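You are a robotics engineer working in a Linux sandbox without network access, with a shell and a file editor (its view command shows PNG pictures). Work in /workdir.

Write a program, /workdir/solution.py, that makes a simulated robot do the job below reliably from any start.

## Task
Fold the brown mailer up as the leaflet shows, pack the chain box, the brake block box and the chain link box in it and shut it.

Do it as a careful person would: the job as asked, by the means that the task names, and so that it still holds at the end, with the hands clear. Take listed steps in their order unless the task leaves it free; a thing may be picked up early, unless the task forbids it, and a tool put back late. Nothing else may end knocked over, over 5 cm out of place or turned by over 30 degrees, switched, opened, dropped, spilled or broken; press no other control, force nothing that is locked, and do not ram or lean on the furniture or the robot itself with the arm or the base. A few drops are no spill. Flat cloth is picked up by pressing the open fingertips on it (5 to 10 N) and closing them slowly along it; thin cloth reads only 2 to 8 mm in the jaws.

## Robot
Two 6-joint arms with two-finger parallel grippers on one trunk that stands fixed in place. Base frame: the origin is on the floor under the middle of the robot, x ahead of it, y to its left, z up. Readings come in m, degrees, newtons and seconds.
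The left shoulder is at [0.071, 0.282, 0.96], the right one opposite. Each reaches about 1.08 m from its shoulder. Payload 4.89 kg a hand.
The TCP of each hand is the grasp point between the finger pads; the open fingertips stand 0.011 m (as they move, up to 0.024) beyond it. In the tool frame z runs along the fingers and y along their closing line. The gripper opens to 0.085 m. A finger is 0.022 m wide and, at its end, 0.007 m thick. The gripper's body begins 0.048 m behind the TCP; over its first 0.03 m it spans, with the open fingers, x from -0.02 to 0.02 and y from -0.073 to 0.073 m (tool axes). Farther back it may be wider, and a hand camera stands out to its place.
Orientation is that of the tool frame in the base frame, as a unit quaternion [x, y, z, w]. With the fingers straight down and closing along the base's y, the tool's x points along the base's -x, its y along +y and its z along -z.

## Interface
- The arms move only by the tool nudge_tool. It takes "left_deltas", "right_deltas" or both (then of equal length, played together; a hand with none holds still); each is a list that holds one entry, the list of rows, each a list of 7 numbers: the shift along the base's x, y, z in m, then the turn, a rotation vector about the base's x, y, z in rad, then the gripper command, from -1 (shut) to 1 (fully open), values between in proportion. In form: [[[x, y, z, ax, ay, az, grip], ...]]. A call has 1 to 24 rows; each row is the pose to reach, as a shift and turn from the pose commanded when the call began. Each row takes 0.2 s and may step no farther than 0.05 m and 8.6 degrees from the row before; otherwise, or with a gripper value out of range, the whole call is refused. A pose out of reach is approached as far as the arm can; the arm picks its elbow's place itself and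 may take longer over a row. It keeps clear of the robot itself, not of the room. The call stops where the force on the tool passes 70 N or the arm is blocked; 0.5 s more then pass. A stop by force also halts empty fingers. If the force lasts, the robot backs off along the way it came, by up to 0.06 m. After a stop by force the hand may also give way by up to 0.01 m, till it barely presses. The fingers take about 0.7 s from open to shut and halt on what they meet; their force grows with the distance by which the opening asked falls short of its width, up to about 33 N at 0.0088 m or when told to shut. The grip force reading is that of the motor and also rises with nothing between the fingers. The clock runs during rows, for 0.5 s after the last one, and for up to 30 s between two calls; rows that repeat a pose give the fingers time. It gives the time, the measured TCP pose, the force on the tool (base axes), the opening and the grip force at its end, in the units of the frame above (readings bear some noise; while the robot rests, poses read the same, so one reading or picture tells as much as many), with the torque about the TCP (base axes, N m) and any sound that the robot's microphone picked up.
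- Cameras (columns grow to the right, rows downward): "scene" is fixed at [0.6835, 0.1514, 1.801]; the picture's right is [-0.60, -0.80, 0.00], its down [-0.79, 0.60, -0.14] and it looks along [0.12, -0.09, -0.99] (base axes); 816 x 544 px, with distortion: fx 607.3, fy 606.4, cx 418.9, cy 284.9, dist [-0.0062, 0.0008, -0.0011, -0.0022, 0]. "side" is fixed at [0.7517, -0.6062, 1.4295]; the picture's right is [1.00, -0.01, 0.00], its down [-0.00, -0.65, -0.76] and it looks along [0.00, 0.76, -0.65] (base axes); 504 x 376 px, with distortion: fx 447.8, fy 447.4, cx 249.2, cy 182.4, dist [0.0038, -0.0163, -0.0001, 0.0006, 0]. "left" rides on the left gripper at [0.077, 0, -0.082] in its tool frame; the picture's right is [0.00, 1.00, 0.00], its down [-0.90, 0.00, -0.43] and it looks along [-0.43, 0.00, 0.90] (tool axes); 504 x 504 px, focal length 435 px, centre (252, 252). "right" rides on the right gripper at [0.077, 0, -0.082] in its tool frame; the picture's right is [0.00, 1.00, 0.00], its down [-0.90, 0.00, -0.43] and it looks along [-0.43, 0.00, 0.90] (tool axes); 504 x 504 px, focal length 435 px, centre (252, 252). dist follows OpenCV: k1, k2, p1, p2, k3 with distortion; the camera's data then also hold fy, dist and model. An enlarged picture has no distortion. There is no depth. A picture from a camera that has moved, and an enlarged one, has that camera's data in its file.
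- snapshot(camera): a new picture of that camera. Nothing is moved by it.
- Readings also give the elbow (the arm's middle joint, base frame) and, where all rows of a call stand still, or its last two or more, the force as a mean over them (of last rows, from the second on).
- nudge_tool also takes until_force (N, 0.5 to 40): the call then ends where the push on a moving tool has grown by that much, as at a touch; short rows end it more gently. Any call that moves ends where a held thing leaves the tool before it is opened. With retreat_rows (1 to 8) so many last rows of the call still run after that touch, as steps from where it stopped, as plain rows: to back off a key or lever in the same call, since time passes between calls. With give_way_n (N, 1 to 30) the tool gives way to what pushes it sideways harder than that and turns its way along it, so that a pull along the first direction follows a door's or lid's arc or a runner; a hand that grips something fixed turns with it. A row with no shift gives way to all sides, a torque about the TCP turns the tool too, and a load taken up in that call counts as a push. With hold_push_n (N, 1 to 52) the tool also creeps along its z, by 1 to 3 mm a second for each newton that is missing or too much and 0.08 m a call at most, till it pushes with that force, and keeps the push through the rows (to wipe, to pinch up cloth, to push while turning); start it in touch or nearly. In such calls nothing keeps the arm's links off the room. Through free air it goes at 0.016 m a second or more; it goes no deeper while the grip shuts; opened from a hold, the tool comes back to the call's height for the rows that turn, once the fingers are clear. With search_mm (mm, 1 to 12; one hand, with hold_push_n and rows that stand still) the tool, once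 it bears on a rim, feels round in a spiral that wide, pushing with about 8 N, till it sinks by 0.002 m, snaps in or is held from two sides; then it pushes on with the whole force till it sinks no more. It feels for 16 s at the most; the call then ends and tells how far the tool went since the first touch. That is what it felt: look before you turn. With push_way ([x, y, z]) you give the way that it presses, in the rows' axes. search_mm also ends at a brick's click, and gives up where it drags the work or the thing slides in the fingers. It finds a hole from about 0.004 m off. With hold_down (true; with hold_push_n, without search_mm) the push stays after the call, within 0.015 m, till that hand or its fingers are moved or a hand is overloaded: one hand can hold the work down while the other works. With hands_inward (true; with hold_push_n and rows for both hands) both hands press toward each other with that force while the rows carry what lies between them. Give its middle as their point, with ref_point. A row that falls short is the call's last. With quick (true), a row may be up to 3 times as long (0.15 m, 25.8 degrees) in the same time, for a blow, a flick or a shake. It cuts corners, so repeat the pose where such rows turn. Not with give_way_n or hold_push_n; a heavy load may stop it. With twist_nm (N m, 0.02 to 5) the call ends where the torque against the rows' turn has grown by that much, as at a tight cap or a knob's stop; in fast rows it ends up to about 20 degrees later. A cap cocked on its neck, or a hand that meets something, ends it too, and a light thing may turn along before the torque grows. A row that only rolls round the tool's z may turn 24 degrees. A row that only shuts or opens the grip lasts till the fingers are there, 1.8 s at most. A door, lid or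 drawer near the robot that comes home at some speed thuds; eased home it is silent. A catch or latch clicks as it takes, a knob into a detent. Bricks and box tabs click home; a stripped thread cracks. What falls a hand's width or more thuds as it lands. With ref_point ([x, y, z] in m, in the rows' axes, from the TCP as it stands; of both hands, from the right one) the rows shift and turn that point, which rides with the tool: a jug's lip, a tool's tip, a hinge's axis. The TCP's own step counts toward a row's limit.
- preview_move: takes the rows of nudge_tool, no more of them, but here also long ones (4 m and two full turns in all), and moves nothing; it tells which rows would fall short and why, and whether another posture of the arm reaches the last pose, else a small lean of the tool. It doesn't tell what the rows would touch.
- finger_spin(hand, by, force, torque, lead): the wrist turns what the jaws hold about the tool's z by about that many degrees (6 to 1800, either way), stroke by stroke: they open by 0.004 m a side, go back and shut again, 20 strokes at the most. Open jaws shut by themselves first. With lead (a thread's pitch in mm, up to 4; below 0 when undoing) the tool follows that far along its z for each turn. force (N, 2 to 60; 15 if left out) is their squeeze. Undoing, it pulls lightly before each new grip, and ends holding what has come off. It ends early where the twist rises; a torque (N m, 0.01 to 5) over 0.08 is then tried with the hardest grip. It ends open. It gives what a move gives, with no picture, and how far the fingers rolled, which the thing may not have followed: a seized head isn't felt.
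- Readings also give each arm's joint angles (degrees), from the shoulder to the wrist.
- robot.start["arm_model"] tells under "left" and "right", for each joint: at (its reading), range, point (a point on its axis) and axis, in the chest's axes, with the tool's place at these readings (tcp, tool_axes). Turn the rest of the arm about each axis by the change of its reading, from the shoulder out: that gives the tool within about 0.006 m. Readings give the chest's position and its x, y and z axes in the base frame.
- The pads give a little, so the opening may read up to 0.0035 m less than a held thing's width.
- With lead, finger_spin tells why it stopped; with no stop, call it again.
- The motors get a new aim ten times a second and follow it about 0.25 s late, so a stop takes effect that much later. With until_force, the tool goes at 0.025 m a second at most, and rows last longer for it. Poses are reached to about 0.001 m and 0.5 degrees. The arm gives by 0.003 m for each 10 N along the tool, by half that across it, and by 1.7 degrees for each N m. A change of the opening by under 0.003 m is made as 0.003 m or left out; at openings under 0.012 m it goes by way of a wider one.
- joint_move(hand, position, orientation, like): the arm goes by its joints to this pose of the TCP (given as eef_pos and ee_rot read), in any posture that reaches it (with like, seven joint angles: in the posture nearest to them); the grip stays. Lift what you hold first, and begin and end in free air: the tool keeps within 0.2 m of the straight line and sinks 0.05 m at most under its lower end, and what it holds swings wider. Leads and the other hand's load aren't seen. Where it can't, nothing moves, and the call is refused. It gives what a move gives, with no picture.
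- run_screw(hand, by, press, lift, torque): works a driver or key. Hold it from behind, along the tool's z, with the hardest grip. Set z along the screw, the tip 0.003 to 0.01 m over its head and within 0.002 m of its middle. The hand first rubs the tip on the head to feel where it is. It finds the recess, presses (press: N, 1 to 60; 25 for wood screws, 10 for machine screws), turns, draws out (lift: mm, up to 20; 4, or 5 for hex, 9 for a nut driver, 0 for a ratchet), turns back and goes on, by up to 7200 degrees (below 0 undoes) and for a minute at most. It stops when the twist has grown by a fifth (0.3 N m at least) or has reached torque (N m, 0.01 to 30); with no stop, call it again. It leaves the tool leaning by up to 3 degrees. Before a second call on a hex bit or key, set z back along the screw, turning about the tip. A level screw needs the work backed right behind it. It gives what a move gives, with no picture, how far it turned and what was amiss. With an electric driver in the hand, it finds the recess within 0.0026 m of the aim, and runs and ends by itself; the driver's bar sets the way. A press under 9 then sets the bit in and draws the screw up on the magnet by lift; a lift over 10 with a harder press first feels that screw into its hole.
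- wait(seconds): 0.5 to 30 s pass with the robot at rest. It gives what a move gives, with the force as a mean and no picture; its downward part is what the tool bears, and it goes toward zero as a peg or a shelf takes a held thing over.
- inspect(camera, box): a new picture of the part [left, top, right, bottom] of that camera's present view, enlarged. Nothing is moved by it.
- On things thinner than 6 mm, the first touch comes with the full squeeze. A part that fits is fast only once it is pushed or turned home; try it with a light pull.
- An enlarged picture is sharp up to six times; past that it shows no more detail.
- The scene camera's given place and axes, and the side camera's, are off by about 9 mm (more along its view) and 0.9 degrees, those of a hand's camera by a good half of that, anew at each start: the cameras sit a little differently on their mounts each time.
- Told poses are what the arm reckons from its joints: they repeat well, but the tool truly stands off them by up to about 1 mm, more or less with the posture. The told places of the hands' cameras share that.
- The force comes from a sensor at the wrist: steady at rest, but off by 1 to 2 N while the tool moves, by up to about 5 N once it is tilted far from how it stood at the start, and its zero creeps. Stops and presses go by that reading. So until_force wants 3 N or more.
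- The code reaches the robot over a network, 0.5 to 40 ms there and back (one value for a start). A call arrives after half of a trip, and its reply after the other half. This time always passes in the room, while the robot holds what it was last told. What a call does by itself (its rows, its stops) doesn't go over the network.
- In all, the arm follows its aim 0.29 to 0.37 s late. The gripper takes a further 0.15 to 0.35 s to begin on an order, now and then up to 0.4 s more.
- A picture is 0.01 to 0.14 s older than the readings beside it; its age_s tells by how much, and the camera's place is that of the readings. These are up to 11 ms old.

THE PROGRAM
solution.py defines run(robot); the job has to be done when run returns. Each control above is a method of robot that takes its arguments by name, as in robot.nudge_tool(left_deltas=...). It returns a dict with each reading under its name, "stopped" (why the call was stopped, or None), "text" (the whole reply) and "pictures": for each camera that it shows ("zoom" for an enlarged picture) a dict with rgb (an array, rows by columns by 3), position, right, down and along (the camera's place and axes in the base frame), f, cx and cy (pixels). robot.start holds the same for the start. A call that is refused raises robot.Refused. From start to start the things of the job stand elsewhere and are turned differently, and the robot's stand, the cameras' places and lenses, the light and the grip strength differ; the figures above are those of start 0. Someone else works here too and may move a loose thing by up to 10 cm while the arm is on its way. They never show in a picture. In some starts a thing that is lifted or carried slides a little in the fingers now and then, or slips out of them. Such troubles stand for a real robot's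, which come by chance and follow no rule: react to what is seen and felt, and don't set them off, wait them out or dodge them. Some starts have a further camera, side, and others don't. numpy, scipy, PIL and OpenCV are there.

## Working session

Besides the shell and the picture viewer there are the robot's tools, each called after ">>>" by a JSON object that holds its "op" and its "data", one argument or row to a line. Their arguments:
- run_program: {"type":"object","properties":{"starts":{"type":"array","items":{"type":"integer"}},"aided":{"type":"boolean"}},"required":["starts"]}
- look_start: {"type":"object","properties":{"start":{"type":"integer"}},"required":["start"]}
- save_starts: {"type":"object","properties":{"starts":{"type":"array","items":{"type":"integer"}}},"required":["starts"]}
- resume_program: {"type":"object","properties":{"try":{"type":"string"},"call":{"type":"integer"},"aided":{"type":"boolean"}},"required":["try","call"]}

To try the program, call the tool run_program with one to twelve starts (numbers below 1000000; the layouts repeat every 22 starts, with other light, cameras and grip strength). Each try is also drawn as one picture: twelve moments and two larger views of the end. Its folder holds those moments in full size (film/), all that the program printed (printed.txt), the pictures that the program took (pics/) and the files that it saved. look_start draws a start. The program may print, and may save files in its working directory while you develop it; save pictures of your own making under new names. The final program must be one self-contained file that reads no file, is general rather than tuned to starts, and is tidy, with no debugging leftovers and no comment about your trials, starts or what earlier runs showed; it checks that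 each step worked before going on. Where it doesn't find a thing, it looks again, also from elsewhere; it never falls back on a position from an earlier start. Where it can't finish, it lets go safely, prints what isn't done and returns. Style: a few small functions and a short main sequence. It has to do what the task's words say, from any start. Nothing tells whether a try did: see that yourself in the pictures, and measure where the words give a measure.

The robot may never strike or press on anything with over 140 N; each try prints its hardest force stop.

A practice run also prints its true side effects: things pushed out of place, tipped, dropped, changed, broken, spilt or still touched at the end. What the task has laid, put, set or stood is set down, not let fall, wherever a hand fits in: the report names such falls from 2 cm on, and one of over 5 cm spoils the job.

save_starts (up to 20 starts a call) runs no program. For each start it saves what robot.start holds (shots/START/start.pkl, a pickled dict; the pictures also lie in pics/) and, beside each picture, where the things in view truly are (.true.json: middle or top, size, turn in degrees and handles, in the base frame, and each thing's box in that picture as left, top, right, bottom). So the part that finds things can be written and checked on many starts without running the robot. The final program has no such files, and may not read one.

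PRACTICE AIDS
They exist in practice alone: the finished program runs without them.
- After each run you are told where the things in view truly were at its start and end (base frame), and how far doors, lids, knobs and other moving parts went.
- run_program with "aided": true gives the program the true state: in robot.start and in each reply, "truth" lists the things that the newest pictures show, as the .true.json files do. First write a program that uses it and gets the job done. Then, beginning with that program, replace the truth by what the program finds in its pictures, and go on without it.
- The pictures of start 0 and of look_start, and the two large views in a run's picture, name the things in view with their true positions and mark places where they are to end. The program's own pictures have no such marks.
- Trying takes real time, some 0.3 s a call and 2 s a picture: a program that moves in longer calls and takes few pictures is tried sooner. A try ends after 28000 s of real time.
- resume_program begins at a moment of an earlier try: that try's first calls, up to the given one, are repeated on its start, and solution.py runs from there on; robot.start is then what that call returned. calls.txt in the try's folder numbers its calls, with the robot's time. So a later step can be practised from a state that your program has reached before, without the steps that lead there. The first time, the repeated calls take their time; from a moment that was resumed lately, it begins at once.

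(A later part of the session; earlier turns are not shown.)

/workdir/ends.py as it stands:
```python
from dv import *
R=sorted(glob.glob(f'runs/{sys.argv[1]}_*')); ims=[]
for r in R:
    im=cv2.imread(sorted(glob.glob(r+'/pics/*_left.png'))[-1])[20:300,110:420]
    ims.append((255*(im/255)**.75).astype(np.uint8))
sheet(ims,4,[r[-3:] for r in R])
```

View /workdir/tmp/m.jpg

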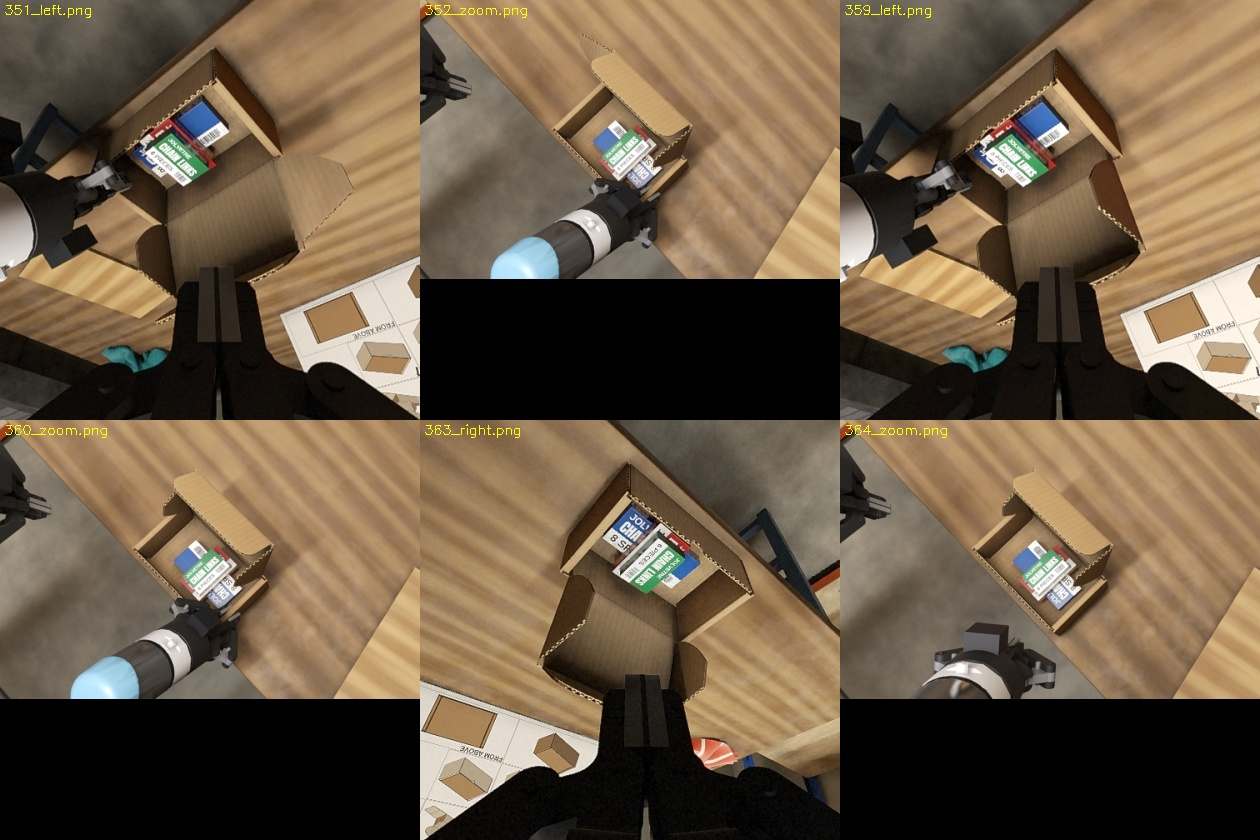

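>>> {"op": "run_program", "data": {
  "starts": [201,202,203,204,205,206,207,208,209,210,211]
}}

```text
start 201: the program ran to its end; ended at 700 s after 320 calls; force stops 0; side effects: none; picture: runs/108_start201/film.png
truly, at the start (base frame, m): brown mailer middle [0.758, 0.265, 0.741], turned -106.0 degrees; chain box middle [0.761, -0.231, 0.758], turned -159.0 degrees; brown mailer inside top [0.762, 0.263, 0.743], turned -106.0 degrees; brake block box middle [0.728, -0.149, 0.758], turned -164.0 degrees; chain link box middle [0.709, -0.066, 0.757], turned -157.0 degrees; brown mailer front wall middle [0.669, 0.29, 0.741], turned to 0.0 degrees (shut 90.0, open 0.0); brown mailer left front ear middle [0.702, 0.401, 0.741], turned to -0.0 degrees (shut 90.0, open 0.0); brown mailer left outer wall middle [0.795, 0.389, 0.741], turned to -0.0 degrees (shut 90.0, open 0.0); brown mailer right front ear middle [0.638, 0.18, 0.741], turned to -0.0 degrees (shut 90.0, open 0.0); brown mailer left wall top middle [0.806, 0.428, 0.741], turned to 0.0 degrees (shut 90.0, open 0.0); brown mailer left inner wall middle [0.817, 0.465, 0.741], turned to 0.0 degrees (shut 90.0, open 0.0); brown mailer right outer wall middle [0.722, 0.14, 0.741], turned to -0.0 degrees (shut 90.0, open 0.0); brown mailer left back ear middle [0.878, 0.35, 0.741], turned to 0.0 degrees (shut 90.0, open 0.0); brown mailer back wall middle [0.848, 0.239, 0.741], turned to -0.0 degrees (shut 90.0, open 0.0); brown mailer right wall top middle [0.711, 0.101, 0.741], turned to 0.0 degrees (shut 90.0, open 0.0); order board middle [0.733, -0.147, 0.744], turned -161.0 degrees
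truly, at the end (base frame, m): brown mailer middle [0.672, 0.208, 0.741], turned -88.0 degrees; chain box middle [0.669, 0.202, 0.752], turned -87.0 degrees; brown mailer inside top [0.676, 0.208, 0.743], turned -88.0 degrees; brake block box middle [0.675, 0.197, 0.77], turned -178.0 degrees; chain link box middle [0.673, 0.198, 0.787], turned -178.0 degrees; brown mailer left wall top middle [0.669, 0.298, 0.814], turned to 92.3 degrees (shut 90.0, open 0.0); brown mailer left front ear middle [0.637, 0.297, 0.777], turned to 89.5 degrees (shut 90.0, open 0.0); brown mailer left outer wall middle [0.669, 0.302, 0.778], turned to 89.6 degrees (shut 90.0, open 0.0); brown mailer left lid wing middle [0.671, 0.288, 0.786], turned to 95.3 degrees (shut 90.0, open 0.0); brown mailer left inner wall middle [0.669, 0.295, 0.778], turned to 87.2 degrees (shut 90.0, open 0.0); brown mailer left back ear middle [0.7, 0.299, 0.776], turned to 89.5 degrees (shut 90.0, open 0.0)
truly, parts that move: brown mailer front wall turns from 90 (shut) to 0 (open) degrees: 0 at the start, -4.2 to 138.2 on the way, 89.4 at the end; brown mailer left front ear turns from 90 (shut) to 0 (open) degrees: -0 at the start, -6.4 to 165.4 on the way, 89.5 at the end; brown mailer left outer wall turns from 90 (shut) to 0 (open) degrees: -0 at the start, -0 to 90.4 on the way, 89.6 at the end; brown mailer right front ear turns from 90 (shut) to 0 (open) degrees: -0 at the start, -6.4 to 164.8 on the way, 89.5 at the end; brown mailer left wall top turns from 90 (shut) to 0 (open) degrees: 0 at the start, -0.2 to 94.8 on the way, 92.3 at the end; brown mailer left inner wall turns from 90 (shut) to 0 (open) degrees: 0 at the start, 0 to 149.6 on the way, 87.2 at the end; brown mailer right outer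 wall turns from 90 (shut) to 0 (open) degrees: -0 at the start, -0 to 90.4 on the way, 89.6 at the end; brown mailer left back ear turns from 90 (shut) to 0 (open) degrees: 0 at the start, 0 to 163.8 on the way, 89.5 at the end
The mailer is folded, packed and shut.

start 202: the program ran to its end; ended at 670 s after 311 calls; force stops 0; side effects: none; picture: runs/108_start202/film.png
truly, at the start (base frame, m): brown mailer middle [0.709, 0.219, 0.741], turned -94.0 degrees; chain box middle [0.902, -0.111, 0.758], turned -83.0 degrees; brown mailer inside top [0.713, 0.218, 0.743], turned -94.0 degrees; brake block box middle [0.815, -0.123, 0.758], turned -88.0 degrees; chain link box middle [0.729, -0.122, 0.757], turned -81.0 degrees; brown mailer front wall middle [0.617, 0.226, 0.741], turned to -0.0 degrees (shut 90.0, open 0.0); brown mailer left front ear middle [0.627, 0.341, 0.741], turned to -0.0 degrees (shut 90.0, open 0.0); brown mailer left outer wall middle [0.72, 0.348, 0.741], turned to -0.0 degrees (shut 90.0, open 0.0); brown mailer right front ear middle [0.609, 0.111, 0.741], turned to -0.0 degrees (shut 90.0, open 0.0); brown mailer left wall top middle [0.723, 0.388, 0.741], turned to 0.0 degrees (shut 90.0, open 0.0); brown mailer back wall middle [0.802, 0.211, 0.741], turned to -0.0 degrees (shut 90.0, open 0.0); brown mailer right outer wall middle [0.699, 0.089, 0.741], turned to -0.0 degrees (shut 90.0, open 0.0); brown mailer left back ear middle [0.81, 0.326, 0.741], turned to 0.0 degrees (shut 90.0, open 0.0); brown mailer left inner wall middle [0.726, 0.427, 0.741], turned to 0.0 degrees (shut 90.0, open 0.0); brown mailer right wall top middle [0.696, 0.049, 0.741], turned to 0.0 degrees (shut 90.0, open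 0.0); brown mailer right back ear middle [0.792, 0.097, 0.741], turned to 0.0 degrees (shut 90.0, open 0.0)
truly, at the end (base frame, m): brown mailer middle [0.67, 0.208, 0.741], turned -89.0 degrees; chain box middle [0.669, 0.201, 0.752], turned -88.0 degrees; brown mailer inside top [0.674, 0.208, 0.743], turned -89.0 degrees; brake block box middle [0.674, 0.197, 0.77], turned -179.0 degrees; chain link box middle [0.676, 0.198, 0.787], turned -179.0 degrees; brown mailer left wall top middle [0.668, 0.299, 0.814], turned to 92.2 degrees (shut 90.0, open 0.0); brown mailer left front ear middle [0.636, 0.298, 0.777], turned to 89.5 degrees (shut 90.0, open 0.0); brown mailer left outer wall middle [0.668, 0.302, 0.778], turned to 89.6 degrees (shut 90.0, open 0.0); brown mailer left lid wing middle [0.67, 0.288, 0.786], turned to 95.1 degrees (shut 90.0, open 0.0); brown mailer left inner wall middle [0.668, 0.295, 0.778], turned to 87.2 degrees (shut 90.0, open 0.0); brown mailer left back ear middle [0.698, 0.299, 0.776], turned to 89.5 degrees (shut 90.0, open 0.0)
truly, parts that move: brown mailer front wall turns from 90 (shut) to 0 (open) degrees: -0 at the start, -4.7 to 138.4 on the way, 89.5 at the end; brown mailer left front ear turns from 90 (shut) to 0 (open) degrees: -0 at the start, -6.8 to 165.6 on the way, 89.5 at the end; brown mailer left outer wall turns from 90 (shut) to 0 (open) degrees: -0 at the start, -0 to 90.4 on the way, 89.6 at the end; brown mailer right front ear turns from 90 (shut) to 0 (open) degrees: -0 at the start, -6.8 to 164.9 on the way, 89.5 at the end; brown mailer left wall top turns from 90 (shut) to 0 (open) degrees: 0 at the start, -0.1 to 95 on the way, 92.2 at the end; brown mailer back wall turns from 90 (shut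) to 0 (open) degrees: -0 at the start, -1.8 to 130.7 on the way, 90.8 at the end; brown mailer right outer wall turns from 90 (shut) to 0 (open) degrees: -0 at the start, -0.1 to 90.4 on the way, 89.6 at the end; brown mailer left back ear turns from 90 (shut) to 0 (open) degrees: 0 at the start, 0 to 164.5 on the way, 89.5 at the end
The mailer is folded, packed and shut.

start 203: the program ran to its end; ended at 701 s after 318 calls; force stops 0; side effects: none; picture: runs/108_start203/film.png
truly, at the start (base frame, m): brown mailer middle [0.755, 0.317, 0.741], turned -84.0 degrees; chain box middle [0.774, 0.001, 0.758], turned -2.0 degrees; brown mailer inside top [0.758, 0.318, 0.743], turned -84.0 degrees; brake block box middle [0.773, -0.088, 0.758], turned -7.0 degrees; chain link box middle [0.758, -0.172, 0.757], turned 0.0 degrees; brown mailer left front ear middle [0.651, 0.422, 0.741], turned to -0.0 degrees (shut 90.0, open 0.0); brown mailer front wall middle [0.662, 0.307, 0.741], turned to 0.0 degrees (shut 90.0, open 0.0); brown mailer left outer wall middle [0.741, 0.446, 0.741], turned to -0.0 degrees (shut 90.0, open 0.0); brown mailer left wall top middle [0.737, 0.486, 0.741], turned to 0.0 degrees (shut 90.0, open 0.0); brown mailer left inner wall middle [0.732, 0.525, 0.741], turned to 0.0 degrees (shut 90.0, open 0.0); brown mailer left back ear middle [0.833, 0.441, 0.741], turned to 0.0 degrees (shut 90.0, open 0.0); order board middle [0.768, -0.087, 0.744], turned -4.0 degrees; brown mailer back wall middle [0.847, 0.327, 0.741], turned to -0.0 degrees (shut 90.0, open 0.0); brown mailer right front ear middle [0.676, 0.193, 0.741], turned to -0.0 degrees (shut 90.0, open 0.0); brown mailer right outer wall middle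 [0.768, 0.188, 0.741], turned to -0.0 degrees (shut 90.0, open 0.0); brown mailer right back ear middle [0.858, 0.212, 0.741], turned to 0.0 degrees (shut 90.0, open 0.0)
truly, at the end (base frame, m): brown mailer middle [0.667, 0.24, 0.741], turned -89.0 degrees; chain box middle [0.668, 0.231, 0.752], turned 90.0 degrees; brown mailer inside top [0.671, 0.24, 0.743], turned -89.0 degrees; brake block box middle [0.67, 0.228, 0.77], turned 1.0 degrees; chain link box middle [0.672, 0.229, 0.787], turned 1.0 degrees; brown mailer left wall top middle [0.665, 0.33, 0.814], turned to 92.0 degrees (shut 90.0, open 0.0); brown mailer left front ear middle [0.634, 0.329, 0.777], turned to 89.5 degrees (shut 90.0, open 0.0); brown mailer left outer wall middle [0.665, 0.333, 0.778], turned to 89.6 degrees (shut 90.0, open 0.0); brown mailer left lid wing middle [0.667, 0.319, 0.786], turned to 95.4 degrees (shut 90.0, open 0.0); brown mailer left inner wall middle [0.665, 0.326, 0.778], turned to 87.4 degrees (shut 90.0, open 0.0); brown mailer left back ear middle [0.696, 0.33, 0.776], turned to 89.5 degrees (shut 90.0, open 0.0); brown mailer front wall middle [0.61, 0.239, 0.778], turned to 89.5 degrees (shut 90.0, open 0.0); brown mailer tuck flap middle [0.613, 0.239, 0.779], turned to 89.4 degrees (shut 90.0, open 0.0); brown mailer lid middle [0.668, 0.24, 0.813], turned to 90.3 degrees (shut 90.0, open 0.0)
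truly, parts that move: brown mailer left front ear turns from 90 (shut) to 0 (open) degrees: -0 at the start, -5.4 to 164 on the way, 89.5 at the end; brown mailer front wall turns from 90 (shut) to 0 (open) degrees: 0 at the start, -3.9 to 137.7 on the way, 89.5 at the end; brown mailer left outer wall turns from 90 (shut) to 0 (open) degrees: -0 at the start, -0 to 90.4 on the way, 89.6 at the end; brown mailer left wall top turns from 90 (shut) to 0 (open) degrees: 0 at the start, -0.1 to 94.7 on the way, 92 at the end; brown mailer left inner wall turns from 90 (shut) to 0 (open) degrees: 0 at the start, 0 to 150 on the way, 87.4 at the end; brown mailer left back ear turns from 90 (shut) to 0 (open) degrees: 0 at the start, 0 to 163.2 on the way, 89.5 at the end; brown mailer back wall turns from 90 (shut) to 0 (open) degrees: -0 at the start, -0.7 to 129.8 on the way, 90.8 at the end; brown mailer right front ear turns from 90 (shut) to 0 (open) degrees: -0 at the start, -5.4 to 163.8 on the way, 89.5 at the end
The mailer is folded, packed and shut.

start 204: the program ran to its end; ended at 704 s after 315 calls; force stops 0; side effects: none; picture: runs/108_start204/film.png
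truly, at the start (base frame, m): brown mailer middle [0.755, 0.229, 0.741], turned -75.0 degrees; chain box middle [0.881, -0.161, 0.758], turned -93.0 degrees; brown mailer inside top [0.759, 0.23, 0.743], turned -75.0 degrees; brake block box middle [0.793, -0.157, 0.758], turned -98.0 degrees; chain link box middle [0.71, -0.14, 0.757], turned -91.0 degrees; brown mailer left wall top middle [0.711, 0.393, 0.741], turned to 0.0 degrees (shut 90.0, open 0.0); brown mailer left outer wall middle [0.721, 0.354, 0.741], turned to -0.0 degrees (shut 90.0, open 0.0); brown mailer left inner wall middle [0.7, 0.43, 0.741], turned to 0.0 degrees (shut 90.0, open 0.0); brown mailer left front ear middle [0.636, 0.316, 0.741], turned to -0.0 degrees (shut 90.0, open 0.0); brown mailer left back ear middle [0.813, 0.364, 0.741], turned to 0.0 degrees (shut 90.0, open 0.0); brown mailer front wall middle [0.666, 0.204, 0.741], turned to 0.0 degrees (shut 90.0, open 0.0); brown mailer back wall middle [0.845, 0.253, 0.741], turned to -0.0 degrees (shut 90.0, open 0.0); brown mailer left lid wing middle [0.904, 0.382, 0.741], turned to 0.0 degrees (shut 90.0, open 0.0); order board middle [0.794, -0.152, 0.744], turned -95.0 degrees; brown mailer lid middle [0.933, 0.277, 0.741], turned to -0.0 degrees (shut 90.0, open 0.0); brown mailer right front ear middle [0.697, 0.093, 0.741], turned to -0.0 degrees (shut 90.0, open 0.0)
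truly, at the end (base frame, m): brown mailer middle [0.671, 0.206, 0.741], turned -89.0 degrees; chain box middle [0.669, 0.197, 0.752], turned -87.0 degrees; brown mailer inside top [0.675, 0.206, 0.743], turned -89.0 degrees; brake block box middle [0.673, 0.194, 0.77], turned -179.0 degrees; chain link box middle [0.671, 0.194, 0.787], turned -179.0 degrees; brown mailer left wall top middle [0.67, 0.296, 0.814], turned to 92.0 degrees (shut 90.0, open 0.0); brown mailer left front ear middle [0.638, 0.295, 0.777], turned to 89.5 degrees (shut 90.0, open 0.0); brown mailer left outer wall middle [0.67, 0.299, 0.778], turned to 89.6 degrees (shut 90.0, open 0.0); brown mailer left lid wing middle [0.671, 0.285, 0.787], turned to 95.4 degrees (shut 90.0, open 0.0); brown mailer left inner wall middle [0.67, 0.292, 0.778], turned to 87.4 degrees (shut 90.0, open 0.0); brown mailer left back ear middle [0.701, 0.296, 0.776], turned to 89.5 degrees (shut 90.0, open 0.0)
truly, parts that move: brown mailer left wall top turns from 90 (shut) to 0 (open) degrees: 0 at the start, -0.1 to 94.7 on the way, 92 at the end; brown mailer left outer wall turns from 90 (shut) to 0 (open) degrees: -0 at the start, -0 to 90.4 on the way, 89.6 at the end; brown mailer left inner wall turns from 90 (shut) to 0 (open) degrees: 0 at the start, 0 to 149.7 on the way, 87.4 at the end; brown mailer left front ear turns from 90 (shut) to 0 (open) degrees: -0 at the start, -5 to 166.2 on the way, 89.5 at the end; brown mailer left back ear turns from 90 (shut) to 0 (open) degrees: 0 at the start, 0 to 163.7 on the way, 89.5 at the end; brown mailer front wall turns from 90 (shut) to 0 (open) degrees: 0 at the start, -4.5 to 137.4 on the way, 89.4 at the end; brown mailer back wall turns from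 90 (shut) to 0 (open) degrees: -0 at the start, -1.6 to 130.1 on the way, 90.9 at the end; brown mailer left lid wing turns from 90 (shut) to 0 (open) degrees: 0 at the start, -0.2 to 172 on the way, 95.4 at the end
The mailer is folded, packed and shut.

start 205: the program ran to its end; ended at 712 s after 313 calls; force stops 0; side effects: none; picture: runs/108_start205/film.png
truly, at the start (base frame, m): brown mailer middle [0.77, 0.287, 0.741], turned -78.0 degrees; chain box middle [0.845, -0.12, 0.758], turned -32.0 degrees; brown mailer inside top [0.774, 0.288, 0.743], turned -78.0 degrees; brake block box middle [0.801, -0.196, 0.758], turned -37.0 degrees; chain link box middle [0.746, -0.262, 0.757], turned -30.0 degrees; brown mailer left front ear middle [0.657, 0.381, 0.741], turned to -0.0 degrees (shut 90.0, open 0.0); brown mailer left outer wall middle [0.744, 0.414, 0.741], turned to -0.0 degrees (shut 90.0, open 0.0); brown mailer front wall middle [0.679, 0.268, 0.741], turned to 0.0 degrees (shut 90.0, open 0.0); brown mailer left wall top middle [0.736, 0.453, 0.741], turned to 0.0 degrees (shut 90.0, open 0.0); brown mailer left inner wall middle [0.728, 0.492, 0.741], turned to 0.0 degrees (shut 90.0, open 0.0); brown mailer left back ear middle [0.836, 0.418, 0.741], turned to 0.0 degrees (shut 90.0, open 0.0); brown mailer back wall middle [0.861, 0.306, 0.741], turned to -0.0 degrees (shut 90.0, open 0.0); brown mailer right front ear middle [0.704, 0.156, 0.741], turned to -0.0 degrees (shut 90.0, open 0.0); brown mailer right outer wall middle [0.797, 0.16, 0.741], turned to -0.0 degrees (shut 90.0, open 0.0); brown mailer left lid wing middle [0.928, 0.431, 0.741], turned to 0.0 degrees (shut 90.0, open 0.0); brown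 mailer right back ear middle [0.883, 0.193, 0.741], turned to 0.0 degrees (shut 90.0, open 0.0)
truly, at the end (base frame, m): brown mailer middle [0.668, 0.2, 0.741], turned -89.0 degrees; chain box middle [0.668, 0.19, 0.752], turned 92.0 degrees; brown mailer inside top [0.672, 0.2, 0.743], turned -89.0 degrees; brake block box middle [0.674, 0.189, 0.77], turned 2.0 degrees; chain link box middle [0.678, 0.188, 0.787], turned 2.0 degrees; brown mailer left wall top middle [0.665, 0.29, 0.814], turned to 91.7 degrees (shut 90.0, open 0.0); brown mailer left front ear middle [0.634, 0.289, 0.777], turned to 89.5 degrees (shut 90.0, open 0.0); brown mailer left outer wall middle [0.665, 0.293, 0.778], turned to 89.6 degrees (shut 90.0, open 0.0); brown mailer left lid wing middle [0.666, 0.279, 0.787], turned to 95.6 degrees (shut 90.0, open 0.0); brown mailer left inner wall middle [0.665, 0.286, 0.778], turned to 87.7 degrees (shut 90.0, open 0.0); brown mailer left back ear middle [0.696, 0.291, 0.776], turned to 89.5 degrees (shut 90.0, open 0.0)
truly, parts that move: brown mailer left front ear turns from 90 (shut) to 0 (open) degrees: -0 at the start, -4.7 to 164.7 on the way, 89.5 at the end; brown mailer left outer wall turns from 90 (shut) to 0 (open) degrees: -0 at the start, -0 to 90.4 on the way, 89.6 at the end; brown mailer front wall turns from 90 (shut) to 0 (open) degrees: 0 at the start, -4.4 to 137.2 on the way, 89.3 at the end; brown mailer left wall top turns from 90 (shut) to 0 (open) degrees: 0 at the start, -0.1 to 94.4 on the way, 91.7 at the end; brown mailer left inner wall turns from 90 (shut) to 0 (open) degrees: 0 at the start, 0 to 149.9 on the way, 87.7 at the end; brown mailer left back ear turns from 90 (shut) to 0 (open) degrees: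 0 at the start, 0 to 163 on the way, 89.5 at the end; brown mailer back wall turns from 90 (shut) to 0 (open) degrees: -0 at the start, -0.9 to 130.4 on the way, 91 at the end; brown mailer right front ear turns from 90 (shut) to 0 (open) degrees: -0 at the start, -4.7 to 164.7 on the way, 89.5 at the end
The mailer is folded, packed and shut.

start 206: the program ran to its end; ended at 718 s after 325 calls; force stops 0; side effects: none; picture: runs/108_start206/film.png
truly, at the start (base frame, m): brown mailer middle [0.77, 0.237, 0.741], turned -28.0 degrees; chain box middle [0.816, -0.18, 0.758], turned 114.0 degrees; brown mailer inside top [0.772, 0.24, 0.743], turned -28.0 degrees; brake block box middle [0.895, -0.143, 0.758], turned 109.0 degrees; chain link box middle [0.978, -0.119, 0.757], turned 116.0 degrees; brown mailer left back ear middle [0.712, 0.372, 0.741], turned to 0.0 degrees (shut 90.0, open 0.0); brown mailer left outer wall middle [0.656, 0.298, 0.741], turned to -0.0 degrees (shut 90.0, open 0.0); brown mailer left lid wing middle [0.761, 0.45, 0.741], turned to 0.0 degrees (shut 90.0, open 0.0); brown mailer left wall top middle [0.621, 0.317, 0.741], turned to -0.0 degrees (shut 90.0, open 0.0); brown mailer back wall middle [0.814, 0.319, 0.741], turned to -0.0 degrees (shut 90.0, open 0.0); brown mailer left inner wall middle [0.586, 0.336, 0.741], turned to -0.0 degrees (shut 90.0, open 0.0); brown mailer lid middle [0.858, 0.399, 0.741], turned to -0.0 degrees (shut 90.0, open 0.0); brown mailer left front ear middle [0.626, 0.21, 0.741], turned to -0.0 degrees (shut 90.0, open 0.0); brown mailer front wall middle [0.727, 0.155, 0.741], turned to 0.0 degrees (shut 90.0, open 0.0); brown mailer tuck flap middle [0.899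, 0.477, 0.741], turned to -0.0 degrees (shut 90.0, open 0.0); brown mailer right back ear middle [0.915, 0.263, 0.741], turned to 0.0 degrees (shut 90.0, open 0.0)
truly, at the end (base frame, m): brown mailer middle [0.668, 0.203, 0.741], turned -89.0 degrees; chain box middle [0.667, 0.194, 0.752], turned -91.0 degrees; brown mailer inside top [0.672, 0.204, 0.743], turned -89.0 degrees; brake block box middle [0.668, 0.194, 0.77], turned 2.0 degrees; chain link box middle [0.67, 0.193, 0.787], turned -178.0 degrees; brown mailer left wall top middle [0.666, 0.294, 0.814], turned to 92.0 degrees (shut 90.0, open 0.0); brown mailer left front ear middle [0.635, 0.293, 0.777], turned to 89.5 degrees (shut 90.0, open 0.0); brown mailer left outer wall middle [0.666, 0.297, 0.778], turned to 89.6 degrees (shut 90.0, open 0.0); brown mailer left lid wing middle [0.668, 0.283, 0.786], turned to 95.3 degrees (shut 90.0, open 0.0); brown mailer left inner wall middle [0.666, 0.29, 0.778], turned to 87.4 degrees (shut 90.0, open 0.0); brown mailer left back ear middle [0.697, 0.294, 0.776], turned to 89.5 degrees (shut 90.0, open 0.0)
truly, parts that move: brown mailer left back ear turns from 90 (shut) to 0 (open) degrees: 0 at the start, 0 to 165.3 on the way, 89.5 at the end; brown mailer left outer wall turns from 90 (shut) to 0 (open) degrees: -0 at the start, -0 to 90.4 on the way, 89.6 at the end; brown mailer left lid wing turns from 90 (shut) to 0 (open) degrees: 0 at the start, -0.1 to 172 on the way, 95.3 at the end; brown mailer left wall top turns from 90 (shut) to 0 (open) degrees: -0 at the start, -0.3 to 94.7 on the way, 92 at the end; brown mailer back wall turns from 90 (shut) to 0 (open) degrees: -0 at the start, -1.1 to 130.3 on the way, 91 at the end;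 brown mailer left inner wall turns from 90 (shut) to 0 (open) degrees: -0 at the start, -0 to 150.9 on the way, 87.4 at the end; brown mailer lid turns from 90 (shut) to 0 (open) degrees: -0 at the start, -33.3 to 90.4 on the way, 90.4 at the end; brown mailer left front ear turns from 90 (shut) to 0 (open) degrees: -0 at the start, -9.3 to 165.7 on the way, 89.5 at the end
The mailer is folded, packed and shut.

start 207: the program ran to its end; ended at 704 s after 312 calls; force stops 0; side effects: none; picture: runs/108_start207/film.png
truly, at the start (base frame, m): brown mailer middle [0.757, 0.157, 0.741], turned -87.0 degrees; chain box middle [0.927, -0.193, 0.758], turned -69.0 degrees; brown mailer inside top [0.761, 0.157, 0.743], turned -87.0 degrees; brake block box middle [0.846, -0.227, 0.758], turned -74.0 degrees; chain link box middle [0.763, -0.247, 0.757], turned -67.0 degrees; order board middle [0.844, -0.222, 0.744], turned -71.0 degrees; brown mailer right inner wall middle [0.768, -0.052, 0.741], turned to 0.0 degrees (shut 90.0, open 0.0); brown mailer left front ear middle [0.66, 0.267, 0.741], turned to -0.0 degrees (shut 90.0, open 0.0); brown mailer front wall middle [0.664, 0.152, 0.741], turned to 0.0 degrees (shut 90.0, open 0.0); brown mailer right wall top middle [0.766, -0.013, 0.741], turned to 0.0 degrees (shut 90.0, open 0.0); brown mailer left outer wall middle [0.75, 0.286, 0.741], turned to -0.0 degrees (shut 90.0, open 0.0); brown mailer right front ear middle [0.671, 0.037, 0.741], turned to -0.0 degrees (shut 90.0, open 0.0); brown mailer left wall top middle [0.748, 0.326, 0.741], turned to 0.0 degrees (shut 90.0, open 0.0); brown mailer right outer wall middle [0.764, 0.027, 0.741], turned to -0.0 degrees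 (shut 90.0, open 0.0); brown mailer left inner wall middle [0.746, 0.365, 0.741], turned to 0.0 degrees (shut 90.0, open 0.0); brown mailer left back ear middle [0.842, 0.276, 0.741], turned to 0.0 degrees (shut 90.0, open 0.0)
truly, at the end (base frame, m): brown mailer middle [0.67, 0.201, 0.741], turned -86.0 degrees; chain box middle [0.67, 0.193, 0.752], turned 94.0 degrees; brown mailer inside top [0.674, 0.201, 0.743], turned -86.0 degrees; brake block box middle [0.677, 0.189, 0.77], turned -177.0 degrees; chain link box middle [0.677, 0.189, 0.787], turned 3.0 degrees; brown mailer left wall top middle [0.664, 0.291, 0.814], turned to 91.9 degrees (shut 90.0, open 0.0); brown mailer left front ear middle [0.633, 0.288, 0.777], turned to 89.5 degrees (shut 90.0, open 0.0); brown mailer left outer wall middle [0.664, 0.294, 0.778], turned to 89.6 degrees (shut 90.0, open 0.0); brown mailer left inner wall middle [0.665, 0.287, 0.778], turned to 87.6 degrees (shut 90.0, open 0.0); brown mailer left lid wing middle [0.667, 0.28, 0.786], turned to 95.5 degrees (shut 90.0, open 0.0); brown mailer left back ear middle [0.695, 0.292, 0.776], turned to 89.5 degrees (shut 90.0, open 0.0)
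truly, parts that move: brown mailer right inner wall turns from 90 (shut) to 0 (open) degrees: 0 at the start, 0 to 149.3 on the way, 89.3 at the end; brown mailer left front ear turns from 90 (shut) to 0 (open) degrees: -0 at the start, -8.7 to 166 on the way, 89.5 at the end; brown mailer front wall turns from 90 (shut) to 0 (open) degrees: 0 at the start, -4.2 to 139.4 on the way, 89.5 at the end; brown mailer right wall top turns from 90 (shut) to 0 (open) degrees: 0 at the start, -0.2 to 94.1 on the way, 90.1 at the end; brown mailer left outer wall turns from 90 (shut) to 0 (open) degrees: -0 at the start, -0 to 90.4 on the way, 89.6 at the end; brown mailer right front ear turns from 90 (shut) to 0 (open) degrees: -0 at the start, -8.7 to 162.5 on the way, 89.5 at the end; brown mailer left wall top turns from 90 (shut) to 0 (open) degrees: 0 at the start, -0.3 to 94.3 on the way, 91.9 at the end; brown mailer right outer wall turns from 90 (shut) to 0 (open) degrees: -0 at the start, -0 to 90.4 on the way, 89.6 at the end
The mailer is folded, packed and shut.

start 208: the program ran to its end; ended at 705 s after 316 calls; force stops 0; side effects: none; picture: runs/108_start208/film.png
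truly, at the start (base frame, m): brown mailer middle [0.775, 0.222, 0.741], turned -73.0 degrees; chain box middle [0.692, -0.272, 0.758], turned 163.0 degrees; brown mailer inside top [0.778, 0.224, 0.743], turned -73.0 degrees; brake block box middle [0.717, -0.187, 0.758], turned 158.0 degrees; chain link box middle [0.753, -0.11, 0.757], turned 165.0 degrees; brown mailer left front ear middle [0.653, 0.305, 0.741], turned to -0.0 degrees (shut 90.0, open 0.0); brown mailer front wall middle [0.686, 0.195, 0.741], turned to 0.0 degrees (shut 90.0, open 0.0); brown mailer left outer wall middle [0.736, 0.346, 0.741], turned to -0.0 degrees (shut 90.0, open 0.0); order board middle [0.721, -0.189, 0.744], turned 161.0 degrees; brown mailer left wall top middle [0.724, 0.385, 0.741], turned to 0.0 degrees (shut 90.0, open 0.0); brown mailer left inner wall middle [0.712, 0.422, 0.741], turned to 0.0 degrees (shut 90.0, open 0.0); brown mailer right front ear middle [0.722, 0.085, 0.741], turned to -0.0 degrees (shut 90.0, open 0.0); brown mailer left back ear middle [0.828, 0.36, 0.741], turned to 0.0 degrees (shut 90.0, open 0.0); brown mailer back wall middle [0.864, 0.25, 0.741], turned to -0.0 degrees (shut 90.0, open 0.0); brown mailer right outer wall middle [0.814, 0.098, 0.741], turned to -0.0 degrees (shut 90.0, open 0.0); brown mailer right wall top middle [0.825, 0.06, 0.741], turned to 0.0 degrees (shut 90.0, open 0.0)
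truly, at the end (base frame, m): brown mailer middle [0.669, 0.203, 0.741], turned -89.0 degrees; chain box middle [0.669, 0.194, 0.752], turned -90.0 degrees; brown mailer inside top [0.673, 0.204, 0.743], turned -89.0 degrees; brake block box middle [0.673, 0.192, 0.77], turned -179.0 degrees; chain link box middle [0.673, 0.192, 0.787], turned -179.0 degrees; brown mailer left wall top middle [0.667, 0.294, 0.814], turned to 91.9 degrees (shut 90.0, open 0.0); brown mailer left front ear middle [0.636, 0.293, 0.777], turned to 89.5 degrees (shut 90.0, open 0.0); brown mailer left outer wall middle [0.667, 0.297, 0.778], turned to 89.6 degrees (shut 90.0, open 0.0); brown mailer left lid wing middle [0.669, 0.283, 0.787], turned to 95.0 degrees (shut 90.0, open 0.0); brown mailer left inner wall middle [0.667, 0.29, 0.778], turned to 87.5 degrees (shut 90.0, open 0.0); brown mailer left back ear middle [0.698, 0.294, 0.776], turned to 89.5 degrees (shut 90.0, open 0.0)
truly, parts that move: brown mailer left front ear turns from 90 (shut) to 0 (open) degrees: -0 at the start, -5.3 to 165.2 on the way, 89.5 at the end; brown mailer front wall turns from 90 (shut) to 0 (open) degrees: 0 at the start, -4.2 to 137.6 on the way, 89.4 at the end; brown mailer left outer wall turns from 90 (shut) to 0 (open) degrees: -0 at the start, -0 to 90.4 on the way, 89.6 at the end; brown mailer left wall top turns from 90 (shut) to 0 (open) degrees: 0 at the start, -0.2 to 94.4 on the way, 91.9 at the end; brown mailer left inner wall turns from 90 (shut) to 0 (open) degrees: 0 at the start, 0 to 149.5 on the way, 87.5 at the end; brown mailer right front ear turns from 90 (shut) to 0 (open) degrees: -0 at the start, -5.3 to 164.2 on the way, 89.5 at the end; brown mailer left back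 ear turns from 90 (shut) to 0 (open) degrees: 0 at the start, 0 to 163.6 on the way, 89.5 at the end; brown mailer back wall turns from 90 (shut) to 0 (open) degrees: -0 at the start, -0.9 to 130.3 on the way, 90.9 at the end
The mailer is folded, packed and shut.

start 209: the program ran to its end; ended at 723 s after 323 calls; force stops 0; side effects: none; picture: runs/108_start209/film.png
truly, at the start (base frame, m): brown mailer middle [0.723, 0.216, 0.741], turned -67.0 degrees; chain box middle [0.889, -0.133, 0.758], turned -77.0 degrees; brown mailer inside top [0.727, 0.218, 0.743], turned -67.0 degrees; brake block box middle [0.803, -0.155, 0.758], turned -82.0 degrees; chain link box middle [0.718, -0.162, 0.757], turned -75.0 degrees; brown mailer left front ear middle [0.594, 0.287, 0.741], turned to -0.0 degrees (shut 90.0, open 0.0); brown mailer left outer wall middle [0.673, 0.336, 0.741], turned to -0.0 degrees (shut 90.0, open 0.0); brown mailer left wall top middle [0.658, 0.373, 0.741], turned to 0.0 degrees (shut 90.0, open 0.0); brown mailer left inner wall middle [0.643, 0.409, 0.741], turned to 0.0 degrees (shut 90.0, open 0.0); brown mailer front wall middle [0.638, 0.18, 0.741], turned to 0.0 degrees (shut 90.0, open 0.0); brown mailer left back ear middle [0.763, 0.358, 0.741], turned to 0.0 degrees (shut 90.0, open 0.0); brown mailer back wall middle [0.809, 0.252, 0.741], turned to -0.0 degrees (shut 90.0, open 0.0); order board middle [0.803, -0.15, 0.744], turned -79.0 degrees; brown mailer left lid wing middle [0.851, 0.388, 0.741], turned to 0.0 degrees (shut 90.0, open 0.0); brown mailer right front ear middle [0.683, 0.075, 0.741], turned to -0.0 degrees (shut 90.0, open 0.0); brown mailer right outer wall middle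 [0.774, 0.096, 0.741], turned to -0.0 degrees (shut 90.0, open 0.0)
truly, at the end (base frame, m): brown mailer middle [0.663, 0.207, 0.741], turned -90.0 degrees; chain box middle [0.662, 0.198, 0.752], turned -90.0 degrees; brown mailer inside top [0.667, 0.207, 0.743], turned -90.0 degrees; brake block box middle [0.668, 0.196, 0.77], turned -179.0 degrees; chain link box middle [0.67, 0.197, 0.787], turned -179.0 degrees; brown mailer left wall top middle [0.663, 0.297, 0.814], turned to 91.3 degrees (shut 90.0, open 0.0); brown mailer left front ear middle [0.631, 0.297, 0.777], turned to 89.5 degrees (shut 90.0, open 0.0); brown mailer left outer wall middle [0.663, 0.3, 0.778], turned to 89.6 degrees (shut 90.0, open 0.0); brown mailer left lid wing middle [0.664, 0.286, 0.786], turned to 95.4 degrees (shut 90.0, open 0.0); brown mailer left inner wall middle [0.663, 0.293, 0.778], turned to 88.1 degrees (shut 90.0, open 0.0); brown mailer left back ear middle [0.693, 0.297, 0.776], turned to 89.5 degrees (shut 90.0, open 0.0)
truly, parts that move: brown mailer left front ear turns from 90 (shut) to 0 (open) degrees: -0 at the start, -4.4 to 164.9 on the way, 89.5 at the end; brown mailer left outer wall turns from 90 (shut) to 0 (open) degrees: -0 at the start, -0 to 90.4 on the way, 89.6 at the end; brown mailer left wall top turns from 90 (shut) to 0 (open) degrees: 0 at the start, -0.3 to 94.3 on the way, 91.3 at the end; brown mailer left inner wall turns from 90 (shut) to 0 (open) degrees: 0 at the start, 0 to 149.4 on the way, 88.1 at the end; brown mailer front wall turns from 90 (shut) to 0 (open) degrees: 0 at the start, -4 to 137 on the way, 89.4 at the end; brown mailer left back ear turns from 90 (shut) to 0 (open) degrees: 0 at the start, 0 to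 161.3 on the way, 89.5 at the end; brown mailer back wall turns from 90 (shut) to 0 (open) degrees: -0 at the start, -0.8 to 130 on the way, 90.9 at the end; brown mailer left lid wing turns from 90 (shut) to 0 (open) degrees: 0 at the start, -0.1 to 172 on the way, 95.4 at the end
Looking again: the carton is not in the fingers.
The mailer is folded, packed and shut.

start 210: the program ran to its end; ended at 684 s after 311 calls; force stops 0; side effects: none; picture: runs/108_start210/film.png
truly, at the start (base frame, m): brown mailer middle [0.752, 0.211, 0.741], turned -90.0 degrees; chain box middle [0.687, -0.18, 0.758], turned 104.0 degrees; brown mailer inside top [0.756, 0.211, 0.743], turned -90.0 degrees; brake block box middle [0.772, -0.157, 0.758], turned 99.0 degrees; chain link box middle [0.857, -0.148, 0.757], turned 106.0 degrees; brown mailer left front ear middle [0.661, 0.326, 0.741], turned to -0.0 degrees (shut 90.0, open 0.0); brown mailer left outer wall middle [0.752, 0.341, 0.741], turned to -0.0 degrees (shut 90.0, open 0.0); brown mailer left wall top middle [0.752, 0.381, 0.741], turned to 0.0 degrees (shut 90.0, open 0.0); brown mailer front wall middle [0.66, 0.211, 0.741], turned to 0.0 degrees (shut 90.0, open 0.0); brown mailer left inner wall middle [0.752, 0.42, 0.741], turned to 0.0 degrees (shut 90.0, open 0.0); order board middle [0.773, -0.162, 0.744], turned 102.0 degrees; brown mailer left back ear middle [0.844, 0.327, 0.741], turned to 0.0 degrees (shut 90.0, open 0.0); brown mailer right front ear middle [0.661, 0.096, 0.741], turned to -0.0 degrees (shut 90.0, open 0.0); brown mailer back wall middle [0.846, 0.212, 0.741], turned to -0.0 degrees (shut 90.0, open 0.0); brown mailer right inner wall middle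 [0.753, 0.002, 0.741], turned to 0.0 degrees (shut 90.0, open 0.0); brown mailer right outer wall middle [0.753, 0.081, 0.741], turned to -0.0 degrees (shut 90.0, open 0.0)
truly, at the end (base frame, m): brown mailer middle [0.661, 0.208, 0.741], turned -90.0 degrees; chain box middle [0.66, 0.199, 0.752], turned 93.0 degrees; brown mailer inside top [0.665, 0.208, 0.743], turned -90.0 degrees; brake block box middle [0.664, 0.197, 0.77], turned 0.0 degrees; chain link box middle [0.665, 0.197, 0.787], turned 1.0 degrees; brown mailer left wall top middle [0.661, 0.299, 0.814], turned to 92.4 degrees (shut 90.0, open 0.0); brown mailer left front ear middle [0.629, 0.298, 0.777], turned to 89.5 degrees (shut 90.0, open 0.0); brown mailer left outer wall middle [0.661, 0.302, 0.778], turned to 89.6 degrees (shut 90.0, open 0.0); brown mailer left lid wing middle [0.662, 0.288, 0.787], turned to 95.2 degrees (shut 90.0, open 0.0); brown mailer left inner wall middle [0.661, 0.295, 0.778], turned to 87.1 degrees (shut 90.0, open 0.0); brown mailer left back ear middle [0.691, 0.299, 0.776], turned to 89.5 degrees (shut 90.0, open 0.0)
truly, parts that move: brown mailer left front ear turns from 90 (shut) to 0 (open) degrees: -0 at the start, -8.8 to 166 on the way, 89.5 at the end; brown mailer left outer wall turns from 90 (shut) to 0 (open) degrees: -0 at the start, -0.1 to 90.4 on the way, 89.6 at the end; brown mailer left wall top turns from 90 (shut) to 0 (open) degrees: 0 at the start, -0.2 to 94.7 on the way, 92.4 at the end; brown mailer front wall turns from 90 (shut) to 0 (open) degrees: 0 at the start, -4.3 to 139.4 on the way, 89.3 at the end; brown mailer left inner wall turns from 90 (shut) to 0 (open) degrees: 0 at the start, 0 to 149.7 on the way, 87.1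 at the end; brown mailer left back ear turns from 90 (shut) to 0 (open) degrees: 0 at the start, 0 to 163.8 on the way, 89.5 at the end; brown mailer right front ear turns from 90 (shut) to 0 (open) degrees: -0 at the start, -8.8 to 164.8 on the way, 89.5 at the end; brown mailer back wall turns from 90 (shut) to 0 (open) degrees: -0 at the start, -1.3 to 130.1 on the way, 91 at the end
The mailer is folded, packed and shut.

start 211: the program ran to its end; ended at 683 s after 311 calls; force stops 0; side effects: none; picture: runs/108_start211/film.png
truly, at the start (base frame, m): brown mailer middle [0.76, 0.342, 0.741], turned -99.0 degrees; chain box middle [0.695, -0.043, 0.758], turned 75.0 degrees; brown mailer inside top [0.764, 0.342, 0.743], turned -99.0 degrees; brake block box middle [0.78, -0.064, 0.758], turned 70.0 degrees; chain link box middle [0.859, -0.097, 0.757], turned 77.0 degrees; brown mailer front wall middle [0.669, 0.357, 0.741], turned to 0.0 degrees (shut 90.0, open 0.0); brown mailer right front ear middle [0.651, 0.244, 0.741], turned to -0.0 degrees (shut 90.0, open 0.0); brown mailer left front ear middle [0.688, 0.471, 0.741], turned to -0.0 degrees (shut 90.0, open 0.0); order board middle [0.779, -0.069, 0.744], turned 73.0 degrees; brown mailer right outer wall middle [0.739, 0.214, 0.741], turned to -0.0 degrees (shut 90.0, open 0.0); brown mailer left outer wall middle [0.781, 0.471, 0.741], turned to -0.0 degrees (shut 90.0, open 0.0); brown mailer right wall top middle [0.733, 0.175, 0.741], turned to 0.0 degrees (shut 90.0, open 0.0); brown mailer right inner wall middle [0.726, 0.136, 0.741], turned to 0.0 degrees (shut 90.0, open 0.0); brown mailer left wall top middle [0.788, 0.51, 0.741], turned to 0.0 degrees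 (shut 90.0, open 0.0); brown mailer left inner wall middle [0.794, 0.549, 0.741], turned to 0.0 degrees (shut 90.0, open 0.0); brown mailer back wall middle [0.852, 0.327, 0.741], turned to -0.0 degrees (shut 90.0, open 0.0)
truly, at the end (base frame, m): brown mailer middle [0.668, 0.209, 0.741], turned -83.0 degrees; chain box middle [0.666, 0.202, 0.752], turned 97.0 degrees; brown mailer inside top [0.672, 0.21, 0.743], turned -83.0 degrees; brake block box middle [0.672, 0.198, 0.77], turned 6.0 degrees; chain link box middle [0.672, 0.2, 0.787], turned 8.0 degrees; brown mailer left wall top middle [0.657, 0.299, 0.814], turned to 92.3 degrees (shut 90.0, open 0.0); brown mailer left front ear middle [0.625, 0.295, 0.777], turned to 89.5 degrees (shut 90.0, open 0.0); brown mailer left outer wall middle [0.656, 0.302, 0.778], turned to 89.6 degrees (shut 90.0, open 0.0); brown mailer left lid wing middle [0.66, 0.288, 0.786], turned to 94.9 degrees (shut 90.0, open 0.0); brown mailer left inner wall middle [0.657, 0.295, 0.778], turned to 87.1 degrees (shut 90.0, open 0.0); brown mailer left back ear middle [0.687, 0.302, 0.776], turned to 89.5 degrees (shut 90.0, open 0.0)
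truly, parts that move: brown mailer front wall turns from 90 (shut) to 0 (open) degrees: 0 at the start, -4.4 to 137.2 on the way, 89.5 at the end; brown mailer right front ear turns from 90 (shut) to 0 (open) degrees: -0 at the start, -4.7 to 164.2 on the way, 89.5 at the end; brown mailer left front ear turns from 90 (shut) to 0 (open) degrees: -0 at the start, -4.7 to 164.3 on the way, 89.5 at the end; brown mailer right outer wall turns from 90 (shut) to 0 (open) degrees: -0 at the start, -0 to 90.4 on the way, 89.6 at the end; brown mailer left outer wall turns from 90 (shut) to 0 (open) degrees: -0 at the start, -0 to 90.4 on the way, 89.6 at the end; brown mailer right wall top turns from 90 (shut) to 0 (open) degrees: 0 at the start, -0.3 to 93.4 on the way, 89.4 at the end; brown mailer right inner wall turns from 90 (shut) to 0 (open) degrees: 0 at the start, 0 to 148.4 on the way, 90.1 at the end; brown mailer left wall top turns from 90 (shut) to 0 (open) degrees: 0 at the start, -0.2 to 94.9 on the way, 92.3 at the end
The mailer is folded, packed and shut.
```

```bash
cd /workdir && python3 ends.py 108
```

```text
(no output)
```

View /workdir/tmp/m.jpg

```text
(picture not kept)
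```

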